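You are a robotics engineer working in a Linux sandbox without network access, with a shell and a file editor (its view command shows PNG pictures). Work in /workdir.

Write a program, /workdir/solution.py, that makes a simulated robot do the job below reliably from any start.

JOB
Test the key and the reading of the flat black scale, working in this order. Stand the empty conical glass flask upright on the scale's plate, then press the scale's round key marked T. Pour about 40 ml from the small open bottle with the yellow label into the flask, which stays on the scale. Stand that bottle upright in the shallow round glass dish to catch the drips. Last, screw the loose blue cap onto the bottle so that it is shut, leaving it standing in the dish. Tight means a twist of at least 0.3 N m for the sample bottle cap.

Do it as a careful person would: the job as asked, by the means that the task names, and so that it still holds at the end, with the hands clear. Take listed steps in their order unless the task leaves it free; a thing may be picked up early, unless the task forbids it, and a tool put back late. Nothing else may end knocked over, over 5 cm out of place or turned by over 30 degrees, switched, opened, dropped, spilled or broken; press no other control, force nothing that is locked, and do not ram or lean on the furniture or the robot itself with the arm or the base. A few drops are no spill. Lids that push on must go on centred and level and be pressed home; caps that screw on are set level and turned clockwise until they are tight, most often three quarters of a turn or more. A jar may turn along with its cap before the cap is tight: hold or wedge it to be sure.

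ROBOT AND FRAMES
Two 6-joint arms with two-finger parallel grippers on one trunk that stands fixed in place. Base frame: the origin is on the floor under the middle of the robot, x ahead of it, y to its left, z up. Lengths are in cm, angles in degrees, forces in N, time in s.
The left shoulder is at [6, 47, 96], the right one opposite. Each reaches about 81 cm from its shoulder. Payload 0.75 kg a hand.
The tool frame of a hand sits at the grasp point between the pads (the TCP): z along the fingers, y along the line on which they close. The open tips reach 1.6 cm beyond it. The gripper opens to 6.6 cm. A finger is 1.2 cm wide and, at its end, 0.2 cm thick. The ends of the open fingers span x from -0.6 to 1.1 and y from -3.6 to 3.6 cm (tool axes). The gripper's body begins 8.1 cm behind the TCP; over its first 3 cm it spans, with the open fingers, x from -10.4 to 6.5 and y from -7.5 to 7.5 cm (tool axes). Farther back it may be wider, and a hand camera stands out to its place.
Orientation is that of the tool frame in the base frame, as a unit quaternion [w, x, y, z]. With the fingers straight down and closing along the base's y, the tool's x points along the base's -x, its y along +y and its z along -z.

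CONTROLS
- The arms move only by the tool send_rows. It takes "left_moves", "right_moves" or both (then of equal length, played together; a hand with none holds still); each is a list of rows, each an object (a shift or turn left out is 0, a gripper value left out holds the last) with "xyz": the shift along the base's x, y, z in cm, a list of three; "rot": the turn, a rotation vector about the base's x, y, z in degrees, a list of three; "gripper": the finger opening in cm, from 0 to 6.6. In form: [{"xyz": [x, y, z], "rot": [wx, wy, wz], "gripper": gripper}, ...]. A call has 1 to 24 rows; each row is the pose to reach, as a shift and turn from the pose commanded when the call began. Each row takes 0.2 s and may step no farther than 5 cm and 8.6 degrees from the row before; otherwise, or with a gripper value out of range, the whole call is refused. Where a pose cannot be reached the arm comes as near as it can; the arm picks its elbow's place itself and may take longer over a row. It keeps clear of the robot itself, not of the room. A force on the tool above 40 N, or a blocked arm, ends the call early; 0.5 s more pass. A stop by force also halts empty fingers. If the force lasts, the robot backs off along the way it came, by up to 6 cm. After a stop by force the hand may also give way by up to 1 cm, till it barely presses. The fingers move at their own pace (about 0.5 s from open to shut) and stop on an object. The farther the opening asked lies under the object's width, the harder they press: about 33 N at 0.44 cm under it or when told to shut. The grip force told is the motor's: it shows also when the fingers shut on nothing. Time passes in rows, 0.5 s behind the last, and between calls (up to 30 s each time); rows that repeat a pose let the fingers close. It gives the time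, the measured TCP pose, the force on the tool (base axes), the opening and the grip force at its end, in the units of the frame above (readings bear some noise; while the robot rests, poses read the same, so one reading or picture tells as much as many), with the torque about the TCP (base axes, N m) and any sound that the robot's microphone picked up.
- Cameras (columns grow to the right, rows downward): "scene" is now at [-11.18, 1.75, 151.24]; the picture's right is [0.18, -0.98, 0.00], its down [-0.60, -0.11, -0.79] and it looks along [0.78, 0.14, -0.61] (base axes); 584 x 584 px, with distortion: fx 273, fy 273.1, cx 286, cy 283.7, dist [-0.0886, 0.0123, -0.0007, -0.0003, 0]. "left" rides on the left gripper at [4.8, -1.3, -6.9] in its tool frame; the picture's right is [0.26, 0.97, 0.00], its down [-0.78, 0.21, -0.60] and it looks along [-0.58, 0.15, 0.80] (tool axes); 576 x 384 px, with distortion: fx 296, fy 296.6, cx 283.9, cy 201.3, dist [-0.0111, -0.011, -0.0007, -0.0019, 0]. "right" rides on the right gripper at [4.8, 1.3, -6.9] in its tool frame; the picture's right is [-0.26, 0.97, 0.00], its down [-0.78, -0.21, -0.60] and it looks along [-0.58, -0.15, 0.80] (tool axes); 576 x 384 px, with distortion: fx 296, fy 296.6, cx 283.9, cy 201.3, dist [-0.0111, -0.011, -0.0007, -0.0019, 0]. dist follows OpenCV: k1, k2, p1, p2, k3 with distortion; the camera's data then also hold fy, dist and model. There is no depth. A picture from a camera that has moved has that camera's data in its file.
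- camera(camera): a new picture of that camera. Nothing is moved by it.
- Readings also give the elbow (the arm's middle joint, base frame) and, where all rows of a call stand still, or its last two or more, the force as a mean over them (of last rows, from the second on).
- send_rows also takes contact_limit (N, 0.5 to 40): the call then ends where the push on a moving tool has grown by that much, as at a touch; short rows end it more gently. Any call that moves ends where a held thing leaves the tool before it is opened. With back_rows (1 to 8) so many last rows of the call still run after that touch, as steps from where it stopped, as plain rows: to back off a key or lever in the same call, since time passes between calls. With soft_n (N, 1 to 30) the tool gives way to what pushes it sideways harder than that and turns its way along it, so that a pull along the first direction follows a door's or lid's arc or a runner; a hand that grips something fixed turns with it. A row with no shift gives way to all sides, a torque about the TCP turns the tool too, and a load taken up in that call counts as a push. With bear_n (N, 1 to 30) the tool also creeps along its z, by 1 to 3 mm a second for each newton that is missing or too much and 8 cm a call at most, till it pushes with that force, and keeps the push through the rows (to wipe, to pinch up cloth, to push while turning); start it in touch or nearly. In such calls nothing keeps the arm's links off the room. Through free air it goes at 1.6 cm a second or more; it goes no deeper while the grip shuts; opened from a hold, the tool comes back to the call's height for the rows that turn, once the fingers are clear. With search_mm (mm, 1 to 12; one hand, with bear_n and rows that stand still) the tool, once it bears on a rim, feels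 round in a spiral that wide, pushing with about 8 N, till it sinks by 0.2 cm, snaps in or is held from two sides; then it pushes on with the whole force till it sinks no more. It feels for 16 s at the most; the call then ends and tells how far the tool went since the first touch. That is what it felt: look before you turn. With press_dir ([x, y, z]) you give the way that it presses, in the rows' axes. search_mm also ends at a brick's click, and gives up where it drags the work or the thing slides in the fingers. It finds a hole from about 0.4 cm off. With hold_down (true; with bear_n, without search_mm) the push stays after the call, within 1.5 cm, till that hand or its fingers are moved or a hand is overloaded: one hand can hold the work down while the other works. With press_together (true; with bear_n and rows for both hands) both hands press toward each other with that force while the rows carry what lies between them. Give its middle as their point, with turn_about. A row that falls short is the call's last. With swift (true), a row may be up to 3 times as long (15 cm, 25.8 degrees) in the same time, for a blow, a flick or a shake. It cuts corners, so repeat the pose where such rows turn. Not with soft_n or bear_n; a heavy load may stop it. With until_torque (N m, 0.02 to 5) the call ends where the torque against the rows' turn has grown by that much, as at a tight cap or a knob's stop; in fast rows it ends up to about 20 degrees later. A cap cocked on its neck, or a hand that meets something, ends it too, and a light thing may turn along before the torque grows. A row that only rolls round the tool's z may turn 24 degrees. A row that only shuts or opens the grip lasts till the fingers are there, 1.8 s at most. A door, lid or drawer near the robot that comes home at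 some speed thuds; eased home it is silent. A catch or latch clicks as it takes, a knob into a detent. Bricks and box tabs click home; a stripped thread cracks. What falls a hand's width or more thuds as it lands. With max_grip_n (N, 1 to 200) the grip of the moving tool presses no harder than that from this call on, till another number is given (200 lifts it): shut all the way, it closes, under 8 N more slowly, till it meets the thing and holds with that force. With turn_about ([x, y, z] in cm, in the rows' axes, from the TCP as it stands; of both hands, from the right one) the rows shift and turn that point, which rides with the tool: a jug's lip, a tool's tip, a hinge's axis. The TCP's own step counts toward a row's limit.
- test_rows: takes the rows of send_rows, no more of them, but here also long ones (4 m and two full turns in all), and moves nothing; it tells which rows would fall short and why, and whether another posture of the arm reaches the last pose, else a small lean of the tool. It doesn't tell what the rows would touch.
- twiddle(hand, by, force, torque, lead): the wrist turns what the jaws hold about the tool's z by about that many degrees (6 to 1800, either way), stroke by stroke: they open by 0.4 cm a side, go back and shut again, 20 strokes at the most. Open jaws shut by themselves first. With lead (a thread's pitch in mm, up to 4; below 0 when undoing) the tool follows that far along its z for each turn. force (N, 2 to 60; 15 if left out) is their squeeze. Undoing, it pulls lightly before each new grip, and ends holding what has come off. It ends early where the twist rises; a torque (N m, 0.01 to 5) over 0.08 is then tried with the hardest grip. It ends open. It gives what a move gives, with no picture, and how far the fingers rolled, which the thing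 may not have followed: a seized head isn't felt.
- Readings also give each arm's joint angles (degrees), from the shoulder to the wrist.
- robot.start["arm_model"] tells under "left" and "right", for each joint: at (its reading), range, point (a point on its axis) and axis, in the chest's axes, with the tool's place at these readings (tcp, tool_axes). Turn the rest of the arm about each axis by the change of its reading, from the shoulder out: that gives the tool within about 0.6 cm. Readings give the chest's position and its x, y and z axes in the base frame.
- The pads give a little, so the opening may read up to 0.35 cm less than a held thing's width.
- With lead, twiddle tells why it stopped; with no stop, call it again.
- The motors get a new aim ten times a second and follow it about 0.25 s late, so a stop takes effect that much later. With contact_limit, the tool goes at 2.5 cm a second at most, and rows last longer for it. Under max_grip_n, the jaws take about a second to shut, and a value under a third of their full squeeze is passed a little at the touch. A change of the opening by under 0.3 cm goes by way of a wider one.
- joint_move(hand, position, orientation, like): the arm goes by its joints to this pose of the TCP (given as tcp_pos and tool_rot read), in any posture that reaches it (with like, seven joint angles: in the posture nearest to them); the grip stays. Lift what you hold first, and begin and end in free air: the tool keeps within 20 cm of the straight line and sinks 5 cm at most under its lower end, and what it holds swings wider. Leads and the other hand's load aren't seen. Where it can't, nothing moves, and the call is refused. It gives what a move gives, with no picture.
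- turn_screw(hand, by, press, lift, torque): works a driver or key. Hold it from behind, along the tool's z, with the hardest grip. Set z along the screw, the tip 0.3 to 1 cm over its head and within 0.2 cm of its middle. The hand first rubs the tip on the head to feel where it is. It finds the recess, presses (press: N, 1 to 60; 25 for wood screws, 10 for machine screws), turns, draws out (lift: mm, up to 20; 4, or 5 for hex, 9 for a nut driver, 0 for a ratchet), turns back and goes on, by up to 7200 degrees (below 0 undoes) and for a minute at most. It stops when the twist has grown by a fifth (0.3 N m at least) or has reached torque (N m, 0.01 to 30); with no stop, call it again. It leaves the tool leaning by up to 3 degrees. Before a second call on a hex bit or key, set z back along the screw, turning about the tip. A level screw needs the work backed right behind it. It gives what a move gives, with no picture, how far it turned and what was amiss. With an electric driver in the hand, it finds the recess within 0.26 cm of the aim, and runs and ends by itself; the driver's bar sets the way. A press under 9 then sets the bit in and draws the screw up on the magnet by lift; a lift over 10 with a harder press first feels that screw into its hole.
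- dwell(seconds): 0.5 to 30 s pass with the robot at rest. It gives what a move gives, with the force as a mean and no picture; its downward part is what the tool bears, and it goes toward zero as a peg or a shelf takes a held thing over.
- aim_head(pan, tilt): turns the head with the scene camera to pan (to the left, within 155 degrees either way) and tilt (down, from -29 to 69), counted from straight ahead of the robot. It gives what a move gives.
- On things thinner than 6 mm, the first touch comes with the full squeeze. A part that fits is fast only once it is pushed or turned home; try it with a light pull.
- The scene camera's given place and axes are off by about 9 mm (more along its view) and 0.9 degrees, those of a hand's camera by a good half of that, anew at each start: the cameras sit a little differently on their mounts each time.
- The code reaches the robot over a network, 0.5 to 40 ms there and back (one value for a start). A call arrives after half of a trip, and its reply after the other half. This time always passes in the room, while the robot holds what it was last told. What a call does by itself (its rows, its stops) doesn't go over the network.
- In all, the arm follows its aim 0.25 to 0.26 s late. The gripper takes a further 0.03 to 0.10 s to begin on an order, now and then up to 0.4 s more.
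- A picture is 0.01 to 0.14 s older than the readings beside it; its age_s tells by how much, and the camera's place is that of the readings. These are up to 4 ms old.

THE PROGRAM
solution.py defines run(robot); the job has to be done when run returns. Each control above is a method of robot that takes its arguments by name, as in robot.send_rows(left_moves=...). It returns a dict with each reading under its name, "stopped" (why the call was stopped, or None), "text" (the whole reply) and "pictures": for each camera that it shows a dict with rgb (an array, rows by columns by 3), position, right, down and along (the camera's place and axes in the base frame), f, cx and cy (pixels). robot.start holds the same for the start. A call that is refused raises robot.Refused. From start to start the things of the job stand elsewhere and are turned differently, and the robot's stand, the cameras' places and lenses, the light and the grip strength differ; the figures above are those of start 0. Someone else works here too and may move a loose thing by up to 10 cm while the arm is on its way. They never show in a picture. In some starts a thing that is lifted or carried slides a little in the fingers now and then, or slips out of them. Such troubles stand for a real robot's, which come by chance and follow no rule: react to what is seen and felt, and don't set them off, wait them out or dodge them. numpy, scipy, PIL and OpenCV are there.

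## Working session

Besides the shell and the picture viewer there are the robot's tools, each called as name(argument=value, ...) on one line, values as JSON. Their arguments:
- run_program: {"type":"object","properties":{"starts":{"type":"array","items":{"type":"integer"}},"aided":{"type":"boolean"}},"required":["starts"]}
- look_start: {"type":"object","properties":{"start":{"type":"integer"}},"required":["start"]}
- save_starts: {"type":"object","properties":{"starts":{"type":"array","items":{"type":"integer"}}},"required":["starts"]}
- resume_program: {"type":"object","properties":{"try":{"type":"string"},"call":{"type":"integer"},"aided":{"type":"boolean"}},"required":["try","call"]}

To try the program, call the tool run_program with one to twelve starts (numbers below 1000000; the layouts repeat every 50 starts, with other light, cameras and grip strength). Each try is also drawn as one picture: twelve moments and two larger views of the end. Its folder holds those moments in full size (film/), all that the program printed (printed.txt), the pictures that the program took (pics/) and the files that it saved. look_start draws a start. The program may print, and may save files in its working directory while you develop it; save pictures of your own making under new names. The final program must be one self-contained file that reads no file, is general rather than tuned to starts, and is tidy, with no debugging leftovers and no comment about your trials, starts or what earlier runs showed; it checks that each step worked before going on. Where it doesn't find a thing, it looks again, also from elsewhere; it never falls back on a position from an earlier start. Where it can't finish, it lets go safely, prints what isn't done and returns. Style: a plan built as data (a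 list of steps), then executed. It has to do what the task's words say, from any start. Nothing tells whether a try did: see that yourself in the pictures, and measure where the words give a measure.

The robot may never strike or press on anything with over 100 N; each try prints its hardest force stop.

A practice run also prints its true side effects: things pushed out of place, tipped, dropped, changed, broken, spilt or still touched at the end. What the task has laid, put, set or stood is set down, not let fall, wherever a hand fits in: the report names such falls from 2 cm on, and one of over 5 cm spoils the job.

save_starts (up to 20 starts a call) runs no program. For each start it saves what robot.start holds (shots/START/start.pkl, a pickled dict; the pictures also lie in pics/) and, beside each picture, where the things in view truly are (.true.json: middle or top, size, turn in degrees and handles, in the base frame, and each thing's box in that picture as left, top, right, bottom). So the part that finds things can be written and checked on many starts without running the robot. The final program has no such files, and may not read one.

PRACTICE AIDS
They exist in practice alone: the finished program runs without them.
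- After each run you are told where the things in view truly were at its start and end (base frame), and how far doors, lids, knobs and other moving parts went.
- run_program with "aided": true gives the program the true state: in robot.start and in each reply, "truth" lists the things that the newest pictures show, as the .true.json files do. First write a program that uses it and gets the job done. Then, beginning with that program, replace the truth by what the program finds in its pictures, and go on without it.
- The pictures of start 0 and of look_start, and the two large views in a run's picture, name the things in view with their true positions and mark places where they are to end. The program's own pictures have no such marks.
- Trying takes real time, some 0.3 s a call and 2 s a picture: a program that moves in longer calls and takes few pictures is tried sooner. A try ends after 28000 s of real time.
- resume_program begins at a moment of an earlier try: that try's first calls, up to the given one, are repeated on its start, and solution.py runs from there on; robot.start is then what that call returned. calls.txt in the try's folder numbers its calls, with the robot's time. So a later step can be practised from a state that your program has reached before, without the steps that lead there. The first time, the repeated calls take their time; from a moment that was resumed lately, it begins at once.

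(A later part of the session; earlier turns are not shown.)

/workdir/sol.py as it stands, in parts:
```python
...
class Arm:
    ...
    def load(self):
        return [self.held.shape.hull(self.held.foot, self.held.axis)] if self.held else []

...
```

run_program(starts=[172,155,173,175,176,178,180,182,184,185,187,189], aided=true)

```text
start 172: the program ran to its end; ended at 667 s after 405 calls; force stops 0; side effects: none; picture: runs/043_start172/film.png
truly, at the start (base frame, cm): conical flask middle [59.2, 31.8, 97.2], turned 173.0 degrees; bench scale pan top [55.8, 5.0, 91.8], turned -90.0 degrees; bench scale tare button middle [45.4, -0.5, 91.9], slid to -0.0 (shut 0.0, open 0.2); sample bottle middle [59.8, -20.8, 94.7], turned -136.0 degrees; glass dish middle [43.6, -25.5, 90.7], turned -64.0 degrees; hood light switch middle [55.9, 50.0, 130.0], turned to 14.0 degrees (shut -14.0, open 14.0); fan switch middle [55.9, 50.0, 137.0], turned to 14.0 degrees (shut -14.0, open 14.0)
truly, at the end (base frame, cm): conical flask middle [53.0, 2.9, 99.0], turned 150.0 degrees; bench scale pan top [55.8, 5.0, 91.8], turned -90.0 degrees; bench scale tare button middle [45.4, -0.5, 91.9], slid to -0.0 (shut 0.0, open 0.2); sample bottle middle [44.6, -25.8, 95.1], turned -168.0 degrees; glass dish middle [44.4, -25.4, 90.7], turned -65.0 degrees; sample bottle cap middle [44.6, -25.8, 99.0], turned -113.0 degrees; hood light switch middle [55.9, 50.0, 130.0], turned to 14.0 degrees (shut -14.0, open 14.0); fan switch middle [55.9, 50.0, 137.0], turned to 14.0 degrees (shut -14.0, open 14.0); waste bottle cap middle [76.5, 26.5, 106.4], turned -90.0 degrees; memory module middle [72.9, -37.8, 91.9], turned -116.0 degrees; bench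 scale middle [54.0, 5.0, 90.9], turned -90.0 degrees; memory module middle [73.5, -39.0, 91.9], turned -116.0 degrees; memory module middle [73.8, -40.9, 93.3], turned -116.0 degrees; waste bottle middle [76.5, 26.5, 98.6], turned -90.0 degrees; memory module middle [71.2, -9.5, 90.5], turned -85.0 degrees; wash bottle middle [77.6, 37.5, 100.5], turned -30.0 degrees
truly, parts that move: bench scale tare button slides from 0 (shut) to 2 (open) mm: -0 at the start, -0 to 0.8 on the way, -0 at the end; hood light switch turns from -14 (shut) to 14 (open) degrees: 14 at the start, 14 to 14 on the way, 14 at the end; fan switch turns from -14 (shut) to 14 (open) degrees: 14 at the start, 14 to 14 on the way, 14 at the end; stirrer switch turns from -14 (shut) to 14 (open) degrees: -14 at the start, -14 to -14 on the way, -14 at the end; stirrer speed dial turns from 0 (shut) to 270 (open) degrees: 0 at the start, 0 to 0 on the way, 0 at the end
The scale shows 39 g.
Could not set the cap on the bottle: the cap has not gone over the neck.
The cap is tight after 359 degrees; the wrist reads 0.58 N m.
The flask stands on the scale, which shows 39 g.
The job is done.

start 155: the program ran to its end; ended at 595 s after 359 calls; force stops 0; side effects: none; picture: runs/043_start155/film.png
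truly, at the start (base frame, cm): conical flask middle [52.0, 32.4, 97.2], turned -61.0 degrees; bench scale pan top [50.8, 10.0, 91.8], turned -90.0 degrees; bench scale tare button middle [40.4, 4.5, 91.9], slid to -0.0 (shut 0.0, open 0.2); sample bottle middle [55.5, -13.0, 94.7], turned 28.0 degrees; glass dish middle [40.7, -7.9, 90.7], turned 141.0 degrees; hood light switch middle [50.9, 55.0, 130.0], turned to 14.0 degrees (shut -14.0, open 14.0); fan switch middle [50.9, 55.0, 137.0], turned to 14.0 degrees (shut -14.0, open 14.0)
truly, at the end (base frame, cm): conical flask middle [48.7, 7.2, 99.0], turned -87.0 degrees; bench scale pan top [50.8, 10.0, 91.8], turned -90.0 degrees; bench scale tare button middle [40.4, 4.5, 91.9], slid to -0.0 (shut 0.0, open 0.2); sample bottle middle [40.8, -7.7, 95.1], turned 40.0 degrees; glass dish middle [40.8, -7.7, 90.7], turned 142.0 degrees; sample bottle cap middle [40.8, -7.7, 98.9], turned -180.0 degrees; hood light switch middle [50.9, 55.0, 130.0], turned to 14.0 degrees (shut -14.0, open 14.0); fan switch middle [50.9, 55.0, 137.0], turned to 14.0 degrees (shut -14.0, open 14.0); waste bottle cap middle [71.5, 31.5, 106.4], turned -90.0 degrees; memory module middle [67.9, -32.8, 91.9], turned -116.0 degrees; bench scale middle [49.0, 10.0, 90.9], turned -90.0 degrees; memory module middle [68.5, -34.0, 91.9], turned -116.0 degrees; waste bottle middle [71.5, 31.5, 98.6], turned -90.0 degrees; memory module middle [68.8, -35.9, 93.3], turned -116.0 degrees; wash bottle middle [72.6, 42.5, 100.5], turned -30.0 degrees; memory module middle [66.2, -4.5, 90.5], turned -85.0 degrees
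truly, parts that move: bench scale tare button slides from 0 (shut) to 2 (open) mm: -0 at the start, -0 to 2 on the way, -0 at the end; hood light switch turns from -14 (shut) to 14 (open) degrees: 14 at the start, 14 to 14 on the way, 14 at the end; fan switch turns from -14 (shut) to 14 (open) degrees: 14 at the start, 14 to 14 on the way, 14 at the end; stirrer switch turns from -14 (shut) to 14 (open) degrees: -14 at the start, -14 to -14 on the way, -14 at the end; stirrer speed dial turns from 0 (shut) to 270 (open) degrees: 0 at the start, 0 to 0 on the way, 0 at the end; right waste cupboard door turns from 0 (shut) to 108 (open) degrees: 0 at the start, 0 to 0 on the way, 0 at the end
The scale shows 42 g.
The cap is tight after 441 degrees; the wrist reads 0.58 N m.
The flask stands on the scale, which shows 42 g.
The job is done.

start 173: the program ran to its end; ended at 523 s after 316 calls; force stops 0; side effects: none; picture: runs/043_start173/film.png
truly, at the start (base frame, cm): conical flask middle [43.0, 35.4, 97.2], turned -98.0 degrees; bench scale pan top [45.8, 5.0, 91.8], turned -90.0 degrees; bench scale tare button middle [35.4, -0.5, 91.9], slid to -0.0 (shut 0.0, open 0.2); sample bottle middle [46.2, -24.3, 94.7], turned 154.0 degrees; glass dish middle [26.9, -14.5, 90.7], turned 98.0 degrees; hood light switch middle [45.9, 50.0, 130.0], turned to 14.0 degrees (shut -14.0, open 14.0); fan switch middle [45.9, 50.0, 137.0], turned to 14.0 degrees (shut -14.0, open 14.0); memory module middle [63.8, -40.9, 93.3], turned -116.0 degrees; memory module middle [62.9, -37.8, 91.9], turned -116.0 degrees; memory module middle [63.5, -39.0, 91.9], turned -116.0 degrees; flow cell middle [66.8, -52.8, 94.3], turned -112.0 degrees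; memory module middle [64.9, -41.3, 92.0], turned -116.0 degrees; white vent plug middle [70.8, -45.2, 103.4], turned -90.0 degrees; waste bottle cap middle [66.5, 26.5, 106.4], turned -90.0 degrees; white vent plug middle [70.0, -40.0, 101.4], turned -90.0 degrees; slotted board rack middle [64.4, -39.7, 91.5], turned -116.0 degrees
truly, at the end (base frame, cm): conical flask middle [45.8, 4.9, 99.0], turned -127.0 degrees; bench scale pan top [45.8, 5.0, 91.8], turned -90.0 degrees; bench scale tare button middle [35.4, -0.5, 91.9], slid to -0.0 (shut 0.0, open 0.2); sample bottle middle [26.8, -14.3, 95.1], turned 174.0 degrees; glass dish middle [27.3, -13.9, 90.7], turned 96.0 degrees; sample bottle cap middle [26.8, -14.3, 98.9], turned -95.0 degrees; hood light switch middle [45.9, 50.0, 130.0], turned to 14.0 degrees (shut -14.0, open 14.0); fan switch middle [45.9, 50.0, 137.0], turned to 14.0 degrees (shut -14.0, open 14.0); waste bottle cap middle [66.5, 26.5, 106.4], turned -90.0 degrees; memory module middle [62.9, -37.8, 91.9], turned -116.0 degrees; bench scale middle [44.0, 5.0, 90.9], turned -90.0 degrees; waste bottle middle [66.5, 26.5, 98.6], turned -90.0 degrees; memory module middle [63.5, -39.0, 91.9], turned -116.0 degrees; memory module middle [63.8, -40.9, 93.3], turned -116.0 degrees; wash bottle middle [67.6, 37.5, 100.5], turned -30.0 degrees; memory module middle [61.2, -9.5, 90.5], turned -85.0 degrees
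truly, parts that move: bench scale tare button slides from 0 (shut) to 2 (open) mm: -0 at the start, -0 to 2 on the way, -0 at the end; hood light switch turns from -14 (shut) to 14 (open) degrees: 14 at the start, 14 to 14 on the way, 14 at the end; fan switch turns from -14 (shut) to 14 (open) degrees: 14 at the start, 14 to 14 on the way, 14 at the end; stirrer switch turns from -14 (shut) to 14 (open) degrees: -14 at the start, -14 to -14 on the way, -14 at the end; stirrer speed dial turns from 0 (shut) to 270 (open) degrees: 0 at the start, 0 to 0 on the way, 0 at the end; right waste cupboard door turns from 0 (shut) to 108 (open) degrees: 0 at the start, 0 to 0 on the way, 0 at the end
The scale shows 40 g.
The cap is tight after 359 degrees; the wrist reads 0.59 N m.
The flask stands on the scale, which shows 40 g.
The job is done.

start 175: the program ran to its end; ended at 514 s after 297 calls; force stops 0; side effects: none; picture: runs/043_start175/film.png
truly, at the start (base frame, cm): conical flask middle [45.2, 27.8, 97.2], turned 66.0 degrees; bench scale pan top [45.8, -5.0, 91.8], turned -90.0 degrees; bench scale tare button middle [35.4, -10.5, 91.9], slid to -0.0 (shut 0.0, open 0.2); sample bottle middle [46.3, -24.4, 94.7], turned -9.0 degrees; glass dish middle [32.6, -23.2, 90.7], turned 18.0 degrees; hood light switch middle [45.9, 40.0, 130.0], turned to 14.0 degrees (shut -14.0, open 14.0); fan switch middle [45.9, 40.0, 137.0], turned to 14.0 degrees (shut -14.0, open 14.0); memory module middle [62.9, -47.8, 91.9], turned -116.0 degrees; memory module middle [63.8, -50.9, 93.3], turned -116.0 degrees; memory module middle [63.5, -49.0, 91.9], turned -116.0 degrees; memory module middle [64.9, -51.3, 92.0], turned -116.0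 degrees; white vent plug middle [70.0, -50.0, 101.4], turned -90.0 degrees; slotted board rack middle [64.4, -49.7, 91.5], turned -116.0 degrees; white vent plug middle [70.8, -55.2, 103.4], turned -90.0 degrees; memory module middle [66.9, -49.7, 91.9], turned -116.0 degrees; sample bottle cap middle [27.5, -10.0, 91.2], turned -90.0 degrees
truly, at the end (base frame, cm): conical flask middle [45.7, -5.0, 99.0], turned 22.0 degrees; bench scale pan top [45.8, -5.0, 91.8], turned -90.0 degrees; bench scale tare button middle [35.4, -10.5, 91.9], slid to -0.0 (shut 0.0, open 0.2); sample bottle middle [32.5, -23.1, 95.1], turned -25.0 degrees; glass dish middle [32.6, -23.2, 90.7], turned 18.0 degrees; sample bottle cap middle [32.5, -23.1, 98.9], turned -100.0 degrees; hood light switch middle [45.9, 40.0, 130.0], turned to 14.0 degrees (shut -14.0, open 14.0); fan switch middle [45.9, 40.0, 137.0], turned to 14.0 degrees (shut -14.0, open 14.0); waste bottle cap middle [66.5, 16.5, 106.4], turned -90.0 degrees; memory module middle [62.9, -47.8, 91.9], turned -116.0 degrees; bench scale middle [44.0, -5.0, 90.9], turned -90.0 degrees; memory module middle [63.5, -49.0, 91.9], turned -116.0 degrees; memory module middle [63.8, -50.9, 93.3], turned -116.0 degrees; waste bottle middle [66.5, 16.5, 98.6], turned -90.0 degrees; memory module middle [61.2, -19.5, 90.5], turned -85.0 degrees; wash bottle middle [67.6, 27.5, 100.5], turned -30.0 degrees
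truly, parts that move: bench scale tare button slides from 0 (shut) to 2 (open) mm: -0 at the start, -0 to 2 on the way, -0 at the end; hood light switch turns from -14 (shut) to 14 (open) degrees: 14 at the start, 14 to 14 on the way, 14 at the end; fan switch turns from -14 (shut) to 14 (open) degrees: 14 at the start, 14 to 14 on the way, 14 at the end; stirrer switch turns from -14 (shut) to 14 (open) degrees: -14 at the start, -14 to -14 on the way, -14 at the end; stirrer speed dial turns from 0 (shut) to 270 (open) degrees: 0 at the start, 0 to 0 on the way, 0 at the end
The scale shows 41 g.
The cap is tight after 351 degrees; the wrist reads 0.57 N m.
The flask stands on the scale, which shows 41 g.
The job is done.

start 176: the program ran to its end; ended at 560 s after 335 calls; force stops 0; side effects: none; picture: runs/043_start176/film.png
truly, at the start (base frame, cm): conical flask middle [45.4, 34.2, 97.2], turned 61.0 degrees; bench scale pan top [45.8, 10.0, 91.8], turned -90.0 degrees; bench scale tare button middle [35.4, 4.5, 91.9], slid to -0.0 (shut 0.0, open 0.2); sample bottle middle [47.7, -14.2, 94.7], turned 43.0 degrees; glass dish middle [35.6, -5.1, 90.7], turned -169.0 degrees; hood light switch middle [45.9, 55.0, 130.0], turned to 14.0 degrees (shut -14.0, open 14.0); fan switch middle [45.9, 55.0, 137.0], turned to 14.0 degrees (shut -14.0, open 14.0); waste bottle cap middle [66.5, 31.5, 106.4], turned -90.0 degrees; memory module middle [63.8, -35.9, 93.3], turned -116.0 degrees; flow cell middle [66.8, -47.8, 94.3], turned -112.0 degrees; laptop memory module middle [58.6, -65.7, 90.5], turned 72.0 degrees; thin PTFE tubing middle [68.2, -52.7, 97.2]; memory module middle [60.1, -64.0, 90.2], turned -99.0 degrees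; memory module middle [62.9, -32.8, 91.9], turned -116.0 degrees; white vent plug middle [70.8, -40.2, 103.4], turned -90.0 degrees; wash bottle middle [67.6, 42.5, 100.5], turned -30.0 degrees
truly, at the end (base frame, cm): conical flask middle [45.3, 8.8, 99.0], turned 34.0 degrees; bench scale pan top [45.8, 10.0, 91.8], turned -90.0 degrees; bench scale tare button middle [35.4, 4.5, 91.9], slid to -0.0 (shut 0.0, open 0.2); sample bottle middle [35.4, -5.7, 95.1], turned 62.0 degrees; glass dish middle [35.1, -5.7, 90.7], turned -169.0 degrees; sample bottle cap middle [35.4, -5.7, 98.9], turned -169.0 degrees; hood light switch middle [45.9, 55.0, 130.0], turned to 14.0 degrees (shut -14.0, open 14.0); fan switch middle [45.9, 55.0, 137.0], turned to 14.0 degrees (shut -14.0, open 14.0); waste bottle cap middle [66.5, 31.5, 106.4], turned -90.0 degrees; memory module middle [62.9, -32.8, 91.9], turned -116.0 degrees; bench scale middle [44.0, 10.0, 90.9], turned -90.0 degrees; memory module middle [63.5, -34.0, 91.9], turned -116.0 degrees; memory module middle [63.8, -35.9, 93.3], turned -116.0 degrees; waste bottle middle [66.5, 31.5, 98.6], turned -90.0 degrees; memory module middle [61.2, -4.5, 90.5], turned -85.0 degrees; wash bottle middle [67.6, 42.5, 100.5], turned -30.0 degrees
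truly, parts that move: bench scale tare button slides from 0 (shut) to 2 (open) mm: -0 at the start, -0 to 2 on the way, -0 at the end; hood light switch turns from -14 (shut) to 14 (open) degrees: 14 at the start, 14 to 14 on the way, 14 at the end; fan switch turns from -14 (shut) to 14 (open) degrees: 14 at the start, 14 to 14 on the way, 14 at the end; stirrer switch turns from -14 (shut) to 14 (open) degrees: -14 at the start, -14 to -14 on the way, -14 at the end; stirrer speed dial turns from 0 (shut) to 270 (open) degrees: 0 at the start, 0 to 0 on the way, 0 at the end
The scale shows 38 g.
The cap is tight after 430 degrees; the wrist reads 0.57 N m.
The flask stands on the scale, which shows 38 g.
The job is done.

start 178: the program ran to its end; ended at 498 s after 293 calls; force stops 0; side effects: none; picture: runs/043_start178/film.png
truly, at the start (base frame, cm): conical flask middle [46.2, 26.8, 97.2], turned 139.0 degrees; bench scale pan top [45.8, 5.0, 91.8], turned -90.0 degrees; bench scale tare button middle [35.4, -0.5, 91.9], slid to -0.0 (shut 0.0, open 0.2); sample bottle middle [49.9, -9.0, 94.7], turned -131.0 degrees; glass dish middle [26.1, -16.8, 90.7], turned -146.0 degrees; hood light switch middle [45.9, 50.0, 130.0], turned to 14.0 degrees (shut -14.0, open 14.0); fan switch middle [45.9, 50.0, 137.0], turned to 14.0 degrees (shut -14.0, open 14.0); memory module middle [63.8, -40.9, 93.3], turned -116.0 degrees; memory module middle [62.9, -37.8, 91.9], turned -116.0 degrees; memory module middle [63.5, -39.0, 91.9], turned -116.0 degrees; flow cell middle [66.8, -52.8, 94.3], turned -112.0 degrees; memory module middle [64.9, -41.3, 92.0], turned -116.0 degrees; white vent plug middle [70.8, -45.2, 103.4], turned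 -90.0 degrees; white vent plug middle [70.0, -40.0, 101.4], turned -90.0 degrees; waste bottle cap middle [66.5, 26.5, 106.4], turned -90.0 degrees; slotted board rack middle [64.4, -39.7, 91.5], turned -116.0 degrees
truly, at the end (base frame, cm): conical flask middle [45.9, 4.7, 99.0], turned 119.0 degrees; bench scale pan top [45.8, 5.0, 91.8], turned -90.0 degrees; bench scale tare button middle [35.4, -0.5, 91.9], slid to -0.0 (shut 0.0, open 0.2); sample bottle middle [26.7, -16.4, 95.1], turned -111.0 degrees; glass dish middle [26.5, -16.6, 90.7], turned -146.0 degrees; sample bottle cap middle [26.7, -16.4, 99.0], turned -92.0 degrees; hood light switch middle [45.9, 50.0, 130.0], turned to 14.0 degrees (shut -14.0, open 14.0); fan switch middle [45.9, 50.0, 137.0], turned to 14.0 degrees (shut -14.0, open 14.0); waste bottle cap middle [66.5, 26.5, 106.4], turned -90.0 degrees; memory module middle [62.9, -37.8, 91.9], turned -116.0 degrees; bench scale middle [44.0, 5.0, 90.9], turned -90.0 degrees; memory module middle [63.5, -39.0, 91.9], turned -116.0 degrees; memory module middle [63.8, -40.9, 93.3], turned -116.0 degrees; waste bottle middle [66.5, 26.5, 98.6], turned -90.0 degrees; memory module middle [61.2, -9.5, 90.5], turned -85.0 degrees; wash bottle middle [67.6, 37.5, 100.5], turned -30.0 degrees
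truly, parts that move: bench scale tare button slides from 0 (shut) to 2 (open) mm: -0 at the start, -0 to 1.3 on the way, -0 at the end; hood light switch turns from -14 (shut) to 14 (open) degrees: 14 at the start, 14 to 14 on the way, 14 at the end; fan switch turns from -14 (shut) to 14 (open) degrees: 14 at the start, 14 to 14 on the way, 14 at the end; stirrer switch turns from -14 (shut) to 14 (open) degrees: -14 at the start, -14 to -14 on the way, -14 at the end; stirrer speed dial turns from 0 (shut) to 270 (open) degrees: 0 at the start, 0 to 0 on the way, 0 at the end; right waste cupboard door turns from 0 (shut) to 108 (open) degrees: 0 at the start, 0 to 0 on the way, 0 at the end
The scale shows 41 g.
The cap is tight after 356 degrees; the wrist reads 0.57 N m.
The flask stands on the scale, which shows 41 g.
The job is done.

start 180: the program ran to its end; ended at 588 s after 349 calls; force stops 0; side effects: none; picture: runs/043_start180/film.png
truly, at the start (base frame, cm): conical flask middle [44.3, 25.6, 97.2], turned 114.0 degrees; bench scale pan top [45.8, -5.0, 91.8], turned -90.0 degrees; bench scale tare button middle [35.4, -10.5, 91.9], slid to -0.0 (shut 0.0, open 0.2); sample bottle middle [48.2, -18.2, 94.7], turned 100.0 degrees; glass dish middle [36.1, -27.2, 90.7], turned -168.0 degrees; hood light switch middle [45.9, 40.0, 130.0], turned to 14.0 degrees (shut -14.0, open 14.0); fan switch middle [45.9, 40.0, 137.0], turned to 14.0 degrees (shut -14.0, open 14.0); memory module middle [62.9, -47.8, 91.9], turned -116.0 degrees; memory module middle [63.8, -50.9, 93.3], turned -116.0 degrees; memory module middle [63.5, -49.0, 91.9], turned -116.0 degrees; memory module middle [64.9, -51.3, 92.0], turned -116.0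 degrees; white vent plug middle [70.0, -50.0, 101.4], turned -90.0 degrees; slotted board rack middle [64.4, -49.7, 91.5], turned -116.0 degrees; bluish PTFE tubing middle [71.9, -48.5, 105.7]; white vent plug middle [70.8, -55.2, 103.4], turned -90.0 degrees; memory module middle [66.9, -49.7, 91.9], turned -116.0 degrees
truly, at the end (base frame, cm): conical flask middle [45.9, -5.0, 99.0], turned 90.0 degrees; bench scale pan top [45.8, -5.0, 91.8], turned -90.0 degrees; bench scale tare button middle [35.4, -10.5, 91.9], slid to -0.0 (shut 0.0, open 0.2); sample bottle middle [36.5, -27.4, 95.1], turned 114.0 degrees; glass dish middle [36.3, -27.2, 90.7], turned -169.0 degrees; sample bottle cap middle [36.5, -27.4, 98.9], turned -107.0 degrees; hood light switch middle [45.9, 40.0, 130.0], turned to 14.0 degrees (shut -14.0, open 14.0); fan switch middle [45.9, 40.0, 137.0], turned to 14.0 degrees (shut -14.0, open 14.0); waste bottle cap middle [66.5, 16.5, 106.4], turned -90.0 degrees; memory module middle [62.9, -47.8, 91.9], turned -116.0 degrees; bench scale middle [44.0, -5.0, 90.9], turned -90.0 degrees; memory module middle [63.5, -49.0, 91.9], turned -116.0 degrees; memory module middle [63.8, -50.9, 93.3], turned -116.0 degrees; waste bottle middle [66.5, 16.5, 98.6], turned -90.0 degrees; memory module middle [61.2, -19.5, 90.5], turned -85.0 degrees; wash bottle middle [67.6, 27.5, 100.5], turned -30.0 degrees
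truly, parts that move: bench scale tare button slides from 0 (shut) to 2 (open) mm: -0 at the start, -0 to 2 on the way, -0 at the end; hood light switch turns from -14 (shut) to 14 (open) degrees: 14 at the start, 14 to 14 on the way, 14 at the end; fan switch turns from -14 (shut) to 14 (open) degrees: 14 at the start, 14 to 14 on the way, 14 at the end; stirrer switch turns from -14 (shut) to 14 (open) degrees: -14 at the start, -14 to -14 on the way, -14 at the end; stirrer speed dial turns from 0 (shut) to 270 (open) degrees: 0 at the start, 0 to 0 on the way, 0 at the end
The scale shows 41 g.
The cap is tight after 352 degrees; the wrist reads 0.57 N m.
The flask stands on the scale, which shows 41 g.
The job is done.

start 182: the program ran to its end; ended at 525 s after 305 calls; force stops 0; side effects: none; picture: runs/043_start182/film.png
truly, at the start (base frame, cm): conical flask middle [55.4, 21.5, 97.2], turned -173.0 degrees; bench scale pan top [55.8, 5.0, 91.8], turned -90.0 degrees; bench scale tare button middle [45.4, -0.5, 91.9], slid to -0.0 (shut 0.0, open 0.2); sample bottle middle [56.1, -24.2, 94.7], turned 95.0 degrees; glass dish middle [39.1, -14.4, 90.7], turned -122.0 degrees; hood light switch middle [55.9, 50.0, 130.0], turned to 14.0 degrees (shut -14.0, open 14.0); fan switch middle [55.9, 50.0, 137.0], turned to 14.0 degrees (shut -14.0, open 14.0)
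truly, at the end (base frame, cm): conical flask middle [53.4, 2.1, 99.0], turned 171.0 degrees; bench scale pan top [55.8, 5.0, 91.8], turned -90.0 degrees; bench scale tare button middle [45.4, -0.5, 91.9], slid to -0.0 (shut 0.0, open 0.2); sample bottle middle [39.5, -14.2, 95.1], turned 115.0 degrees; glass dish middle [39.2, -14.3, 90.7], turned -122.0 degrees; sample bottle cap middle [39.5, -14.2, 98.9], turned -173.0 degrees; hood light switch middle [55.9, 50.0, 130.0], turned to 14.0 degrees (shut -14.0, open 14.0); fan switch middle [55.9, 50.0, 137.0], turned to 14.0 degrees (shut -14.0, open 14.0); waste bottle cap middle [76.5, 26.5, 106.4], turned -90.0 degrees; memory module middle [72.9, -37.8, 91.9], turned -116.0 degrees; bench scale middle [54.0, 5.0, 90.9], turned -90.0 degrees; memory module middle [73.5, -39.0, 91.9], turned -116.0 degrees; memory module middle [73.8, -40.9, 93.3], turned -116.0 degrees; waste bottle middle [76.5, 26.5, 98.6], turned -90.0 degrees; memory module middle [71.2, -9.5, 90.5], turned -85.0 degrees; wash bottle middle [77.6, 37.5, 100.5], turned -30.0 degrees
truly, parts that move: bench scale tare button slides from 0 (shut) to 2 (open) mm: -0 at the start, -0 to 1 on the way, -0 at the end; hood light switch turns from -14 (shut) to 14 (open) degrees: 14 at the start, 14 to 14 on the way, 14 at the end; fan switch turns from -14 (shut) to 14 (open) degrees: 14 at the start, 14 to 14 on the way, 14 at the end; stirrer speed dial turns from 0 (shut) to 270 (open) degrees: 0 at the start, 0 to 0 on the way, 0 at the end; stirrer switch turns from -14 (shut) to 14 (open) degrees: -14 at the start, -14 to -14 on the way, -14 at the end; right waste cupboard door turns from 0 (shut) to 108 (open) degrees: 0 at the start,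 0 to 0 on the way, 0 at the end
The scale shows 40 g.
The cap is tight after 433 degrees; the wrist reads 0.61 N m.
The flask stands on the scale, which shows 40 g.
The job is done.

start 184: the program ran to its end; ended at 586 s after 347 calls; force stops 0; side effects: none; picture: runs/043_start184/film.png
truly, at the start (base frame, cm): conical flask middle [39.9, 26.8, 97.2], turned 15.0 degrees; bench scale pan top [50.8, 0.0, 91.8], turned -90.0 degrees; bench scale tare button middle [40.4, -5.5, 91.9], slid to -0.0 (shut 0.0, open 0.2); sample bottle middle [42.7, -16.0, 94.7], turned -153.0 degrees; glass dish middle [43.2, -31.6, 90.7], turned -134.0 degrees; hood light switch middle [50.9, 45.0, 130.0], turned to 14.0 degrees (shut -14.0, open 14.0); fan switch middle [50.9, 45.0, 137.0], turned to 14.0 degrees (shut -14.0, open 14.0); memory module middle [68.8, -45.9, 93.3], turned -116.0 degrees; memory module middle [67.9, -42.8, 91.9], turned -116.0 degrees
truly, at the end (base frame, cm): conical flask middle [50.9, -0.1, 99.0], turned -1.0 degrees; bench scale pan top [50.8, 0.0, 91.8], turned -90.0 degrees; bench scale tare button middle [40.4, -5.5, 91.9], slid to -0.0 (shut 0.0, open 0.2); sample bottle middle [43.7, -32.3, 95.1], turned 180.0 degrees; glass dish middle [43.6, -31.7, 90.7], turned -134.0 degrees; sample bottle cap middle [43.7, -32.3, 98.9], turned -129.0 degrees; hood light switch middle [50.9, 45.0, 130.0], turned to 14.0 degrees (shut -14.0, open 14.0); fan switch middle [50.9, 45.0, 137.0], turned to 14.0 degrees (shut -14.0, open 14.0); waste bottle cap middle [71.5, 21.5, 106.4], turned -90.0 degrees; memory module middle [67.9, -42.8, 91.9], turned -116.0 degrees; bench scale middle [49.0, 0.0, 90.9],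 turned -90.0 degrees; memory module middle [68.5, -44.0, 91.9], turned -116.0 degrees; memory module middle [68.8, -45.9, 93.3], turned -116.0 degrees; waste bottle middle [71.5, 21.5, 98.6], turned -90.0 degrees; memory module middle [66.2, -14.5, 90.5], turned -85.0 degrees; wash bottle middle [72.6, 32.5, 100.5], turned -30.0 degrees
truly, parts that move: bench scale tare button slides from 0 (shut) to 2 (open) mm: -0 at the start, -0 to 1 on the way, -0 at the end; hood light switch turns from -14 (shut) to 14 (open) degrees: 14 at the start, 14 to 14 on the way, 14 at the end; fan switch turns from -14 (shut) to 14 (open) degrees: 14 at the start, 14 to 14 on the way, 14 at the end; stirrer speed dial turns from 0 (shut) to 270 (open) degrees: 0 at the start, 0 to 0 on the way, 0 at the end
The scale shows 40 g.
The cap is tight after 360 degrees; the wrist reads 0.60 N m.
The flask stands on the scale, which shows 40 g.
The job is done.

start 185: the program ran to its end; ended at 674 s after 393 calls; force stops 0; side effects: none; picture: runs/043_start185/film.png
truly, at the start (base frame, cm): conical flask middle [42.4, 9.6, 97.2], turned 36.0 degrees; bench scale pan top [50.8, -10.0, 91.8], turned -90.0 degrees; bench scale tare button middle [40.4, -15.5, 91.9], slid to -0.0 (shut 0.0, open 0.2); sample bottle middle [55.0, -34.6, 94.7], turned 61.0 degrees; glass dish middle [41.9, -35.9, 90.7], turned -95.0 degrees; hood light switch middle [50.9, 35.0, 130.0], turned to 14.0 degrees (shut -14.0, open 14.0); fan switch middle [50.9, 35.0, 137.0], turned to 14.0 degrees (shut -14.0, open 14.0); sample bottle cap middle [32.5, -15.0, 91.2], turned -90.0 degrees
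truly, at the end (base frame, cm): conical flask middle [44.9, -11.3, 99.0], turned 32.0 degrees; bench scale pan top [50.8, -10.0, 91.8], turned -90.0 degrees; bench scale tare button middle [40.4, -15.5, 91.9], slid to -0.0 (shut 0.0, open 0.2); sample bottle middle [42.3, -36.4, 95.1], turned -25.0 degrees; glass dish middle [42.8, -36.0, 90.7], turned -93.0 degrees; sample bottle cap middle [42.3, -36.4, 98.9], turned -118.0 degrees; hood light switch middle [50.9, 35.0, 130.0], turned to 14.0 degrees (shut -14.0, open 14.0); fan switch middle [50.9, 35.0, 137.0], turned to 14.0 degrees (shut -14.0, open 14.0); waste bottle cap middle [71.5, 11.5, 106.4], turned -90.0 degrees; memory module middle [67.9, -52.8, 91.9], turned -116.0 degrees; bench scale middle [49.0, -10.0, 90.9], turned -90.0 degrees; memory module middle [68.5, -54.0, 91.9], turned -116.0 degrees; memory module middle [68.8, -55.9, 93.3], turned -116.0 degrees; waste bottle middle [71.5, 11.5, 98.6], turned -90.0 degrees; memory module middle [66.2, -24.5, 90.5], turned -85.0 degrees; wash bottle middle [72.6, 22.5, 100.5], turned -30.0 degrees
truly, parts that move: bench scale tare button slides from 0 (shut) to 2 (open) mm: -0 at the start, -0 to 2 on the way, -0 at the end; hood light switch turns from -14 (shut) to 14 (open) degrees: 14 at the start, 14 to 14 on the way, 14 at the end; fan switch turns from -14 (shut) to 14 (open) degrees: 14 at the start, 14 to 14 on the way, 14 at the end; stirrer speed dial turns from 0 (shut) to 270 (open) degrees: 0 at the start, 0 to 0 on the way, 0 at the end
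Could not pour about 40 ml into the flask: the flask is no longer where it was seen.
The scale shows 38 g.
Could not stand the bottle in the dish: the bottle has slid in the fingers.
The cap is tight after 354 degrees; the wrist reads 0.58 N m.
The flask stands on the scale, which shows 38 g.
The job is done.

start 187: the program ran to its end; ended at 669 s after 402 calls; force stops 0; side effects: none; picture: runs/043_start187/film.png
truly, at the start (base frame, cm): conical flask middle [62.3, 24.2, 97.2], turned -123.0 degrees; bench scale pan top [65.8, 5.0, 91.8], turned -90.0 degrees; sample bottle middle [67.9, -17.8, 94.7], turned -14.0 degrees; glass dish middle [52.1, -19.6, 90.7], turned -24.0 degrees; hood light switch middle [65.9, 50.0, 130.0], turned to 14.0 degrees (shut -14.0, open 14.0); fan switch middle [65.9, 50.0, 137.0], turned to 14.0 degrees (shut -14.0, open 14.0)
truly, at the end (base frame, cm): conical flask middle [63.2, 2.5, 99.0], turned -138.0 degrees; bench scale pan top [65.8, 5.0, 91.8], turned -90.0 degrees; bench scale tare button middle [55.4, -0.5, 91.9], slid to -0.0 (shut 0.0, open 0.2); sample bottle middle [52.5, -19.8, 95.1], turned -54.0 degrees; glass dish middle [52.5, -19.6, 90.7], turned -23.0 degrees; sample bottle cap middle [52.5, -19.8, 98.9], turned -103.0 degrees; hood light switch middle [65.9, 50.0, 130.0], turned to 14.0 degrees (shut -14.0, open 14.0); fan switch middle [65.9, 50.0, 137.0], turned to 14.0 degrees (shut -14.0, open 14.0); waste bottle cap middle [86.5, 26.5, 106.4], turned -90.0 degrees; memory module middle [82.9, -37.8, 91.9], turned -116.0 degrees; bench scale middle [64.0, 5.0, 90.9], turned -90.0 degrees; waste bottle middle [86.5, 26.5, 98.6], turned -90.0 degrees; memory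 module middle [83.5, -39.0, 91.9], turned -116.0 degrees; memory module middle [83.8, -40.9, 93.3], turned -116.0 degrees; wash bottle middle [87.6, 37.5, 100.5], turned -30.0 degrees; slotted board rack middle [84.4, -39.7, 91.5], turned -116.0 degrees
truly, parts that move: hood light switch turns from -14 (shut) to 14 (open) degrees: 14 at the start, 14 to 14 on the way, 14 at the end; fan switch turns from -14 (shut) to 14 (open) degrees: 14 at the start, 14 to 14 on the way, 14 at the end; bench scale tare button slides from 0 (shut) to 2 (open) mm: -0 at the start, -0 to 1.2 on the way, -0 at the end; stirrer speed dial turns from 0 (shut) to 270 (open) degrees: 0 at the start, 0 to 0 on the way, 0 at the end; right waste cupboard door turns from 0 (shut) to 108 (open) degrees: 0 at the start, 0 to 0 on the way, 0 at the end
The scale shows 41 g.
The cap is tight after 358 degrees; the wrist reads 0.56 N m.
The flask stands on the scale, which shows 41 g.
The job is done.

start 189: the program ran to its end; ended at 638 s after 388 calls; force stops 0; side effects: none; picture: runs/043_start189/film.png
truly, at the start (base frame, cm): conical flask middle [40.6, 29.0, 97.2], turned -47.0 degrees; bench scale pan top [50.8, 5.0, 91.8], turned -90.0 degrees; sample bottle middle [52.9, -9.4, 94.7], turned 128.0 degrees; glass dish middle [48.5, -23.2, 90.7], turned -151.0 degrees; hood light switch middle [50.9, 50.0, 130.0], turned to 14.0 degrees (shut -14.0, open 14.0); fan switch middle [50.9, 50.0, 137.0], turned to 14.0 degrees (shut -14.0, open 14.0)
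truly, at the end (base frame, cm): conical flask middle [50.9, 4.8, 99.0], turned -63.0 degrees; bench scale pan top [50.8, 5.0, 91.8], turned -90.0 degrees; bench scale tare button middle [40.4, -0.5, 91.9], slid to -0.0 (shut 0.0, open 0.2); sample bottle middle [49.1, -23.4, 95.1], turned 118.0 degrees; glass dish middle [48.8, -22.9, 90.7], turned -150.0 degrees; sample bottle cap middle [49.1, -23.4, 98.9], turned 152.0 degrees; hood light switch middle [50.9, 50.0, 130.0], turned to 14.0 degrees (shut -14.0, open 14.0); fan switch middle [50.9, 50.0, 137.0], turned to 14.0 degrees (shut -14.0, open 14.0); waste bottle cap middle [71.5, 26.5, 106.4], turned -90.0 degrees; memory module middle [67.9, -37.8, 91.9], turned -116.0 degrees; bench scale middle [49.0, 5.0, 90.9], turned -90.0 degrees; waste bottle middle [71.5, 26.5, 98.6], turned -90.0 degrees; memory module middle [68.5, -39.0, 91.9], turned -116.0 degrees; memory module middle [68.8, -40.9, 93.3], turned -116.0 degrees; wash bottle middle [72.6, 37.5, 100.5], turned -30.0 degrees; memory module middle [66.2, -9.5, 90.5], turned -85.0 degrees
truly, parts that move: hood light switch turns from -14 (shut) to 14 (open) degrees: 14 at the start, 14 to 14 on the way, 14 at the end; fan switch turns from -14 (shut) to 14 (open) degrees: 14 at the start, 14 to 14 on the way, 14 at the end; bench scale tare button slides from 0 (shut) to 2 (open) mm: -0 at the start, -0 to 2 on the way, -0 at the end; stirrer speed dial turns from 0 (shut) to 270 (open) degrees: 0 at the start, 0 to 0 on the way, 0 at the end
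The scale shows 39 g.
Could not set the cap on the bottle: the cap has slid in the fingers.
The cap is tight after 356 degrees; the wrist reads 0.59 N m.
The flask stands on the scale, which shows 39 g.
The job is done.
```

```bash
cd /workdir && awk '/STEP press_key/,/STEP lay_cap/' runs/043_start185/notes.txt | grep -v "fit \|read " | cut -c1-170; python3 - <<'E'
import pickle
S=pickle.load(open('/workdir/runs/043_start185/start.pkl','rb'))
for t in S['truth']:
    if 'scale' in t['name'] or 'flask' in t['name']: print(t)
E
grep -n "PAN\b\|SCALE_HALF =" src/c_view*.py | head
```

```text
90 172s STEP press_key
92 174s   loc press_key/in_place/locate_near flask [ 1.59 -0.05  1.8 ] 0.46 err [-0.01 -0.05  0.05]
93 175s room right [65  0  0] 2.32
96 182s   exact press_key 2 [-0.05 -0.07  0.19]
98 185s HEARD press_key/play click
104 192s STEP pour
109 195s   loc pour/find/locate_near flask [ 1.75 -0.01  1.8 ] 0.61 err [ 0.15 -0.01  0.05]
110 197s   moved conical flask [-5.7 -1.3  0. ] 0
112 200s   loc pour/pick/take/find/locate_near bottle [  5.92 -24.66   0.  ] 0.57 err [-0.08 -0.06 -0.03]
112 200s room right [32. 40.  3.] 0.77
114 203s   loc pour/pick/take/confirm/in_place/locate_near bottle [  5.64 -24.7    0.  ] 0.39 err [-0.36 -0.1  -0.03]
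114 203s   loc pour/pick/take/locate_near bottle [  5.76 -24.66   0.  ] 0.50 err [-0.24 -0.06 -0.03]
118 211s   exact pour/pick/take 2 [0.06 0.03 0.1 ]
122 214s   held bottle err [-0.17  0.08  0.01] tilt 0.40 0 op 5.41 rel [13.1  1.3  7.7]
124 218s   held bottle err [-0.13  0.1   0.05] tilt 0.58 1 op 5.41 rel [13.   1.4 18.3]
130 235s   exact pour 6 [-0.02  0.14  0.26]
131 235s   held bottle err [-0.51  0.39  0.39] tilt 54.01 54 op 5.41 rel [15.6 19.3 17.7]
132 235s   loc pour/confirm/in_place/locate_near flask [1.75 0.85 1.8 ] 0.09 err [5.85 2.15 0.05]
132 235s TROUBLE the flask is no longer where it was seen
132 235s STEP pour
135 237s room right [30.3 60.   0.   0. ] 2.30
138 245s   held bottle err [ 0.07 -0.05  0.34] tilt 26.70 26 op 5.41 rel [-13.7  26.6  29.9]
138 245s   loc pour/find/locate_near flask [-4.15 -1.39  1.8 ] 0.40 err [-0.05 -0.09  0.05]
140 247s   held bottle err [ 0.1  -0.03  0.38] tilt 26.46 26 op 5.41 rel [-19.5  23.4  29.7]
140 247s   loc pour/find/locate_near flask [-3.69 -1.15  1.8 ] 0.50 err [0.41 0.15 0.05]
141 247s   held bottle err [ 0.1  -0.03  0.38] tilt 26.46 26 op 5.41 rel [-19.5  23.4  29.7]
143 248s   held bottle err [0.12 0.04 0.34] tilt 27.71 26 op 5.41 rel [-19.6  23.3  29.7]
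147 262s   exact pour 4 [ 0.02  0.15 -0.16]
148 262s   held bottle err [-0.28  0.24  0.15] tilt 54.09 54 op 5.41 rel [10.1 19.  17.4]
149 262s   loc pour/confirm/in_place/locate_near flask [-4.03 -1.49  1.8 ] 0.54 err [ 0.07 -0.19  0.05]
151 266s   held bottle err [-0.29  0.22  0.15] tilt 64.00 64 op 5.41 rel [ 8.5 21.  16.8]
152 266s   loc pour/confirm/in_place/locate_near flask [-3.99 -1.57  1.8 ] 0.53 err [ 0.11 -0.27  0.05]
152 266s tip 80.12 [  39.31    4.83  110.03 -122.09   16.79   60.6 ] tilt 64.0 true 64 along -1.56 side -0.12 up 1.64
160 275s   held bottle err [-0.36  0.27  0.16] tilt 63.92 64 op 5.41 rel [ 8.2 20.9 16.7]
161 275s   loc pour/confirm/in_place/locate_near flask [-4.03 -1.49  1.8 ] 0.52 err [ 0.07 -0.19  0.05]
161 275s tip 86.94 [  41.13    4.75  109.89 -111.09   20.19   51.1 ] tilt 63.9 true 64 along -1.37 side -0.23 up 1.54
166 284s STEP stand_bottle
167 284s   held bottle err [-0.72  0.28  0.42] tilt 54.03 54 op 5.41 rel [10.4 18.9 17.6]
167 284s room right [-24] 2.15
170 293s   held bottle err [-0.23  0.19  0.2 ] tilt 0.47 2 op 5.41 rel [13.   1.   6.7]
171 298s   exact stand_bottle/pick/check_grip/set_back/set_down 1 [ 0.06 -0.01  0.03]
179 307s down 0.44
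183 313s TROUBLE the bottle has slid in the fingers
183 313s STEP stand_bottle
184 314s detour 0.70
188 323s   loc stand_bottle/pick/take/find/locate_near bottle [  6.34 -25.     0.  ] 0.55 err [-0.06 -0.1  -0.03]
188 323s room right [32. 40.  3.] 1.10
190 326s   loc stand_bottle/pick/take/confirm/in_place/locate_near bottle [  6.04 -25.04   0.  ] 0.41 err [-0.36 -0.14 -0.03]
190 326s   loc stand_bottle/pick/take/locate_near bottle [  6.14 -24.96   0.  ] 0.49 err [-0.26 -0.06 -0.03]
195 335s   exact stand_bottle/pick/take 3 [ 0.07  0.04 -0.16]
199 338s   held bottle err [-0.35  0.04 -0.02] tilt 0.48 0 op 5.49 rel [13.5  1.   7.6]
202 345s   held bottle err [-0.1   0.04  0.29] tilt 27.52 28 op 5.42 rel [-12.9   7.4  15.6]
202 345s   loc stand_bottle/find/locate_near dish [ -6.92 -25.92   0.  ] 0.52 err [ 0.18 -0.02  0.05]
202 345s room right [-24] 2.44
206 356s   held bottle err [-0.23  0.2   0.2 ] tilt 0.70 1 op 5.41 rel [ 0.5 -0.2  7.1]
209 361s   exact stand_bottle/set_down 3 [ 0.06 -0.09  0.13]
217 370s down 0.15
221 377s detour 0.79
225 385s   loc stand_bottle/check_in_dish/find/locate_near bottle [ -6.4  -26.18   0.4 ] 0.63 err [-0.    0.02 -0.02]
225 385s   loc stand_bottle/check_in_dish/locate_near dish [ -7.02 -25.88   0.  ] 0.42 err [-0.02  0.02  0.05]
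225 385s STEP lay_cap
{'name': 'conical flask', 'centre': [42.4, 9.6, 97.2], 'size': [8.4, 8.4, 14.5], 'yaw': 36.0, 'tilt': 0, 'foot_top_z': [90.0, 104.5]}
{'name': 'bench scale pan', 'top': [50.8, -10.0, 91.8], 'size': [14.6, 14.0], 'yaw': -90.0}
{'name': 'bench scale tare button', 'centre': [40.4, -15.5, 91.9], 'handles': [[40.4, -15.5, 92.1]], 'moves': 'slides', 'axis': [0.0, 0.0, -1.0], 'now': -0.0, 'shut_open': [0.0, 0.2]}
src/c_view.py:6:SCALE_HALF = np.array([11.0, 8.47])
src/c_view.py:8:PAN = np.array([1.8, 0.0, SCALE_TOP])
```

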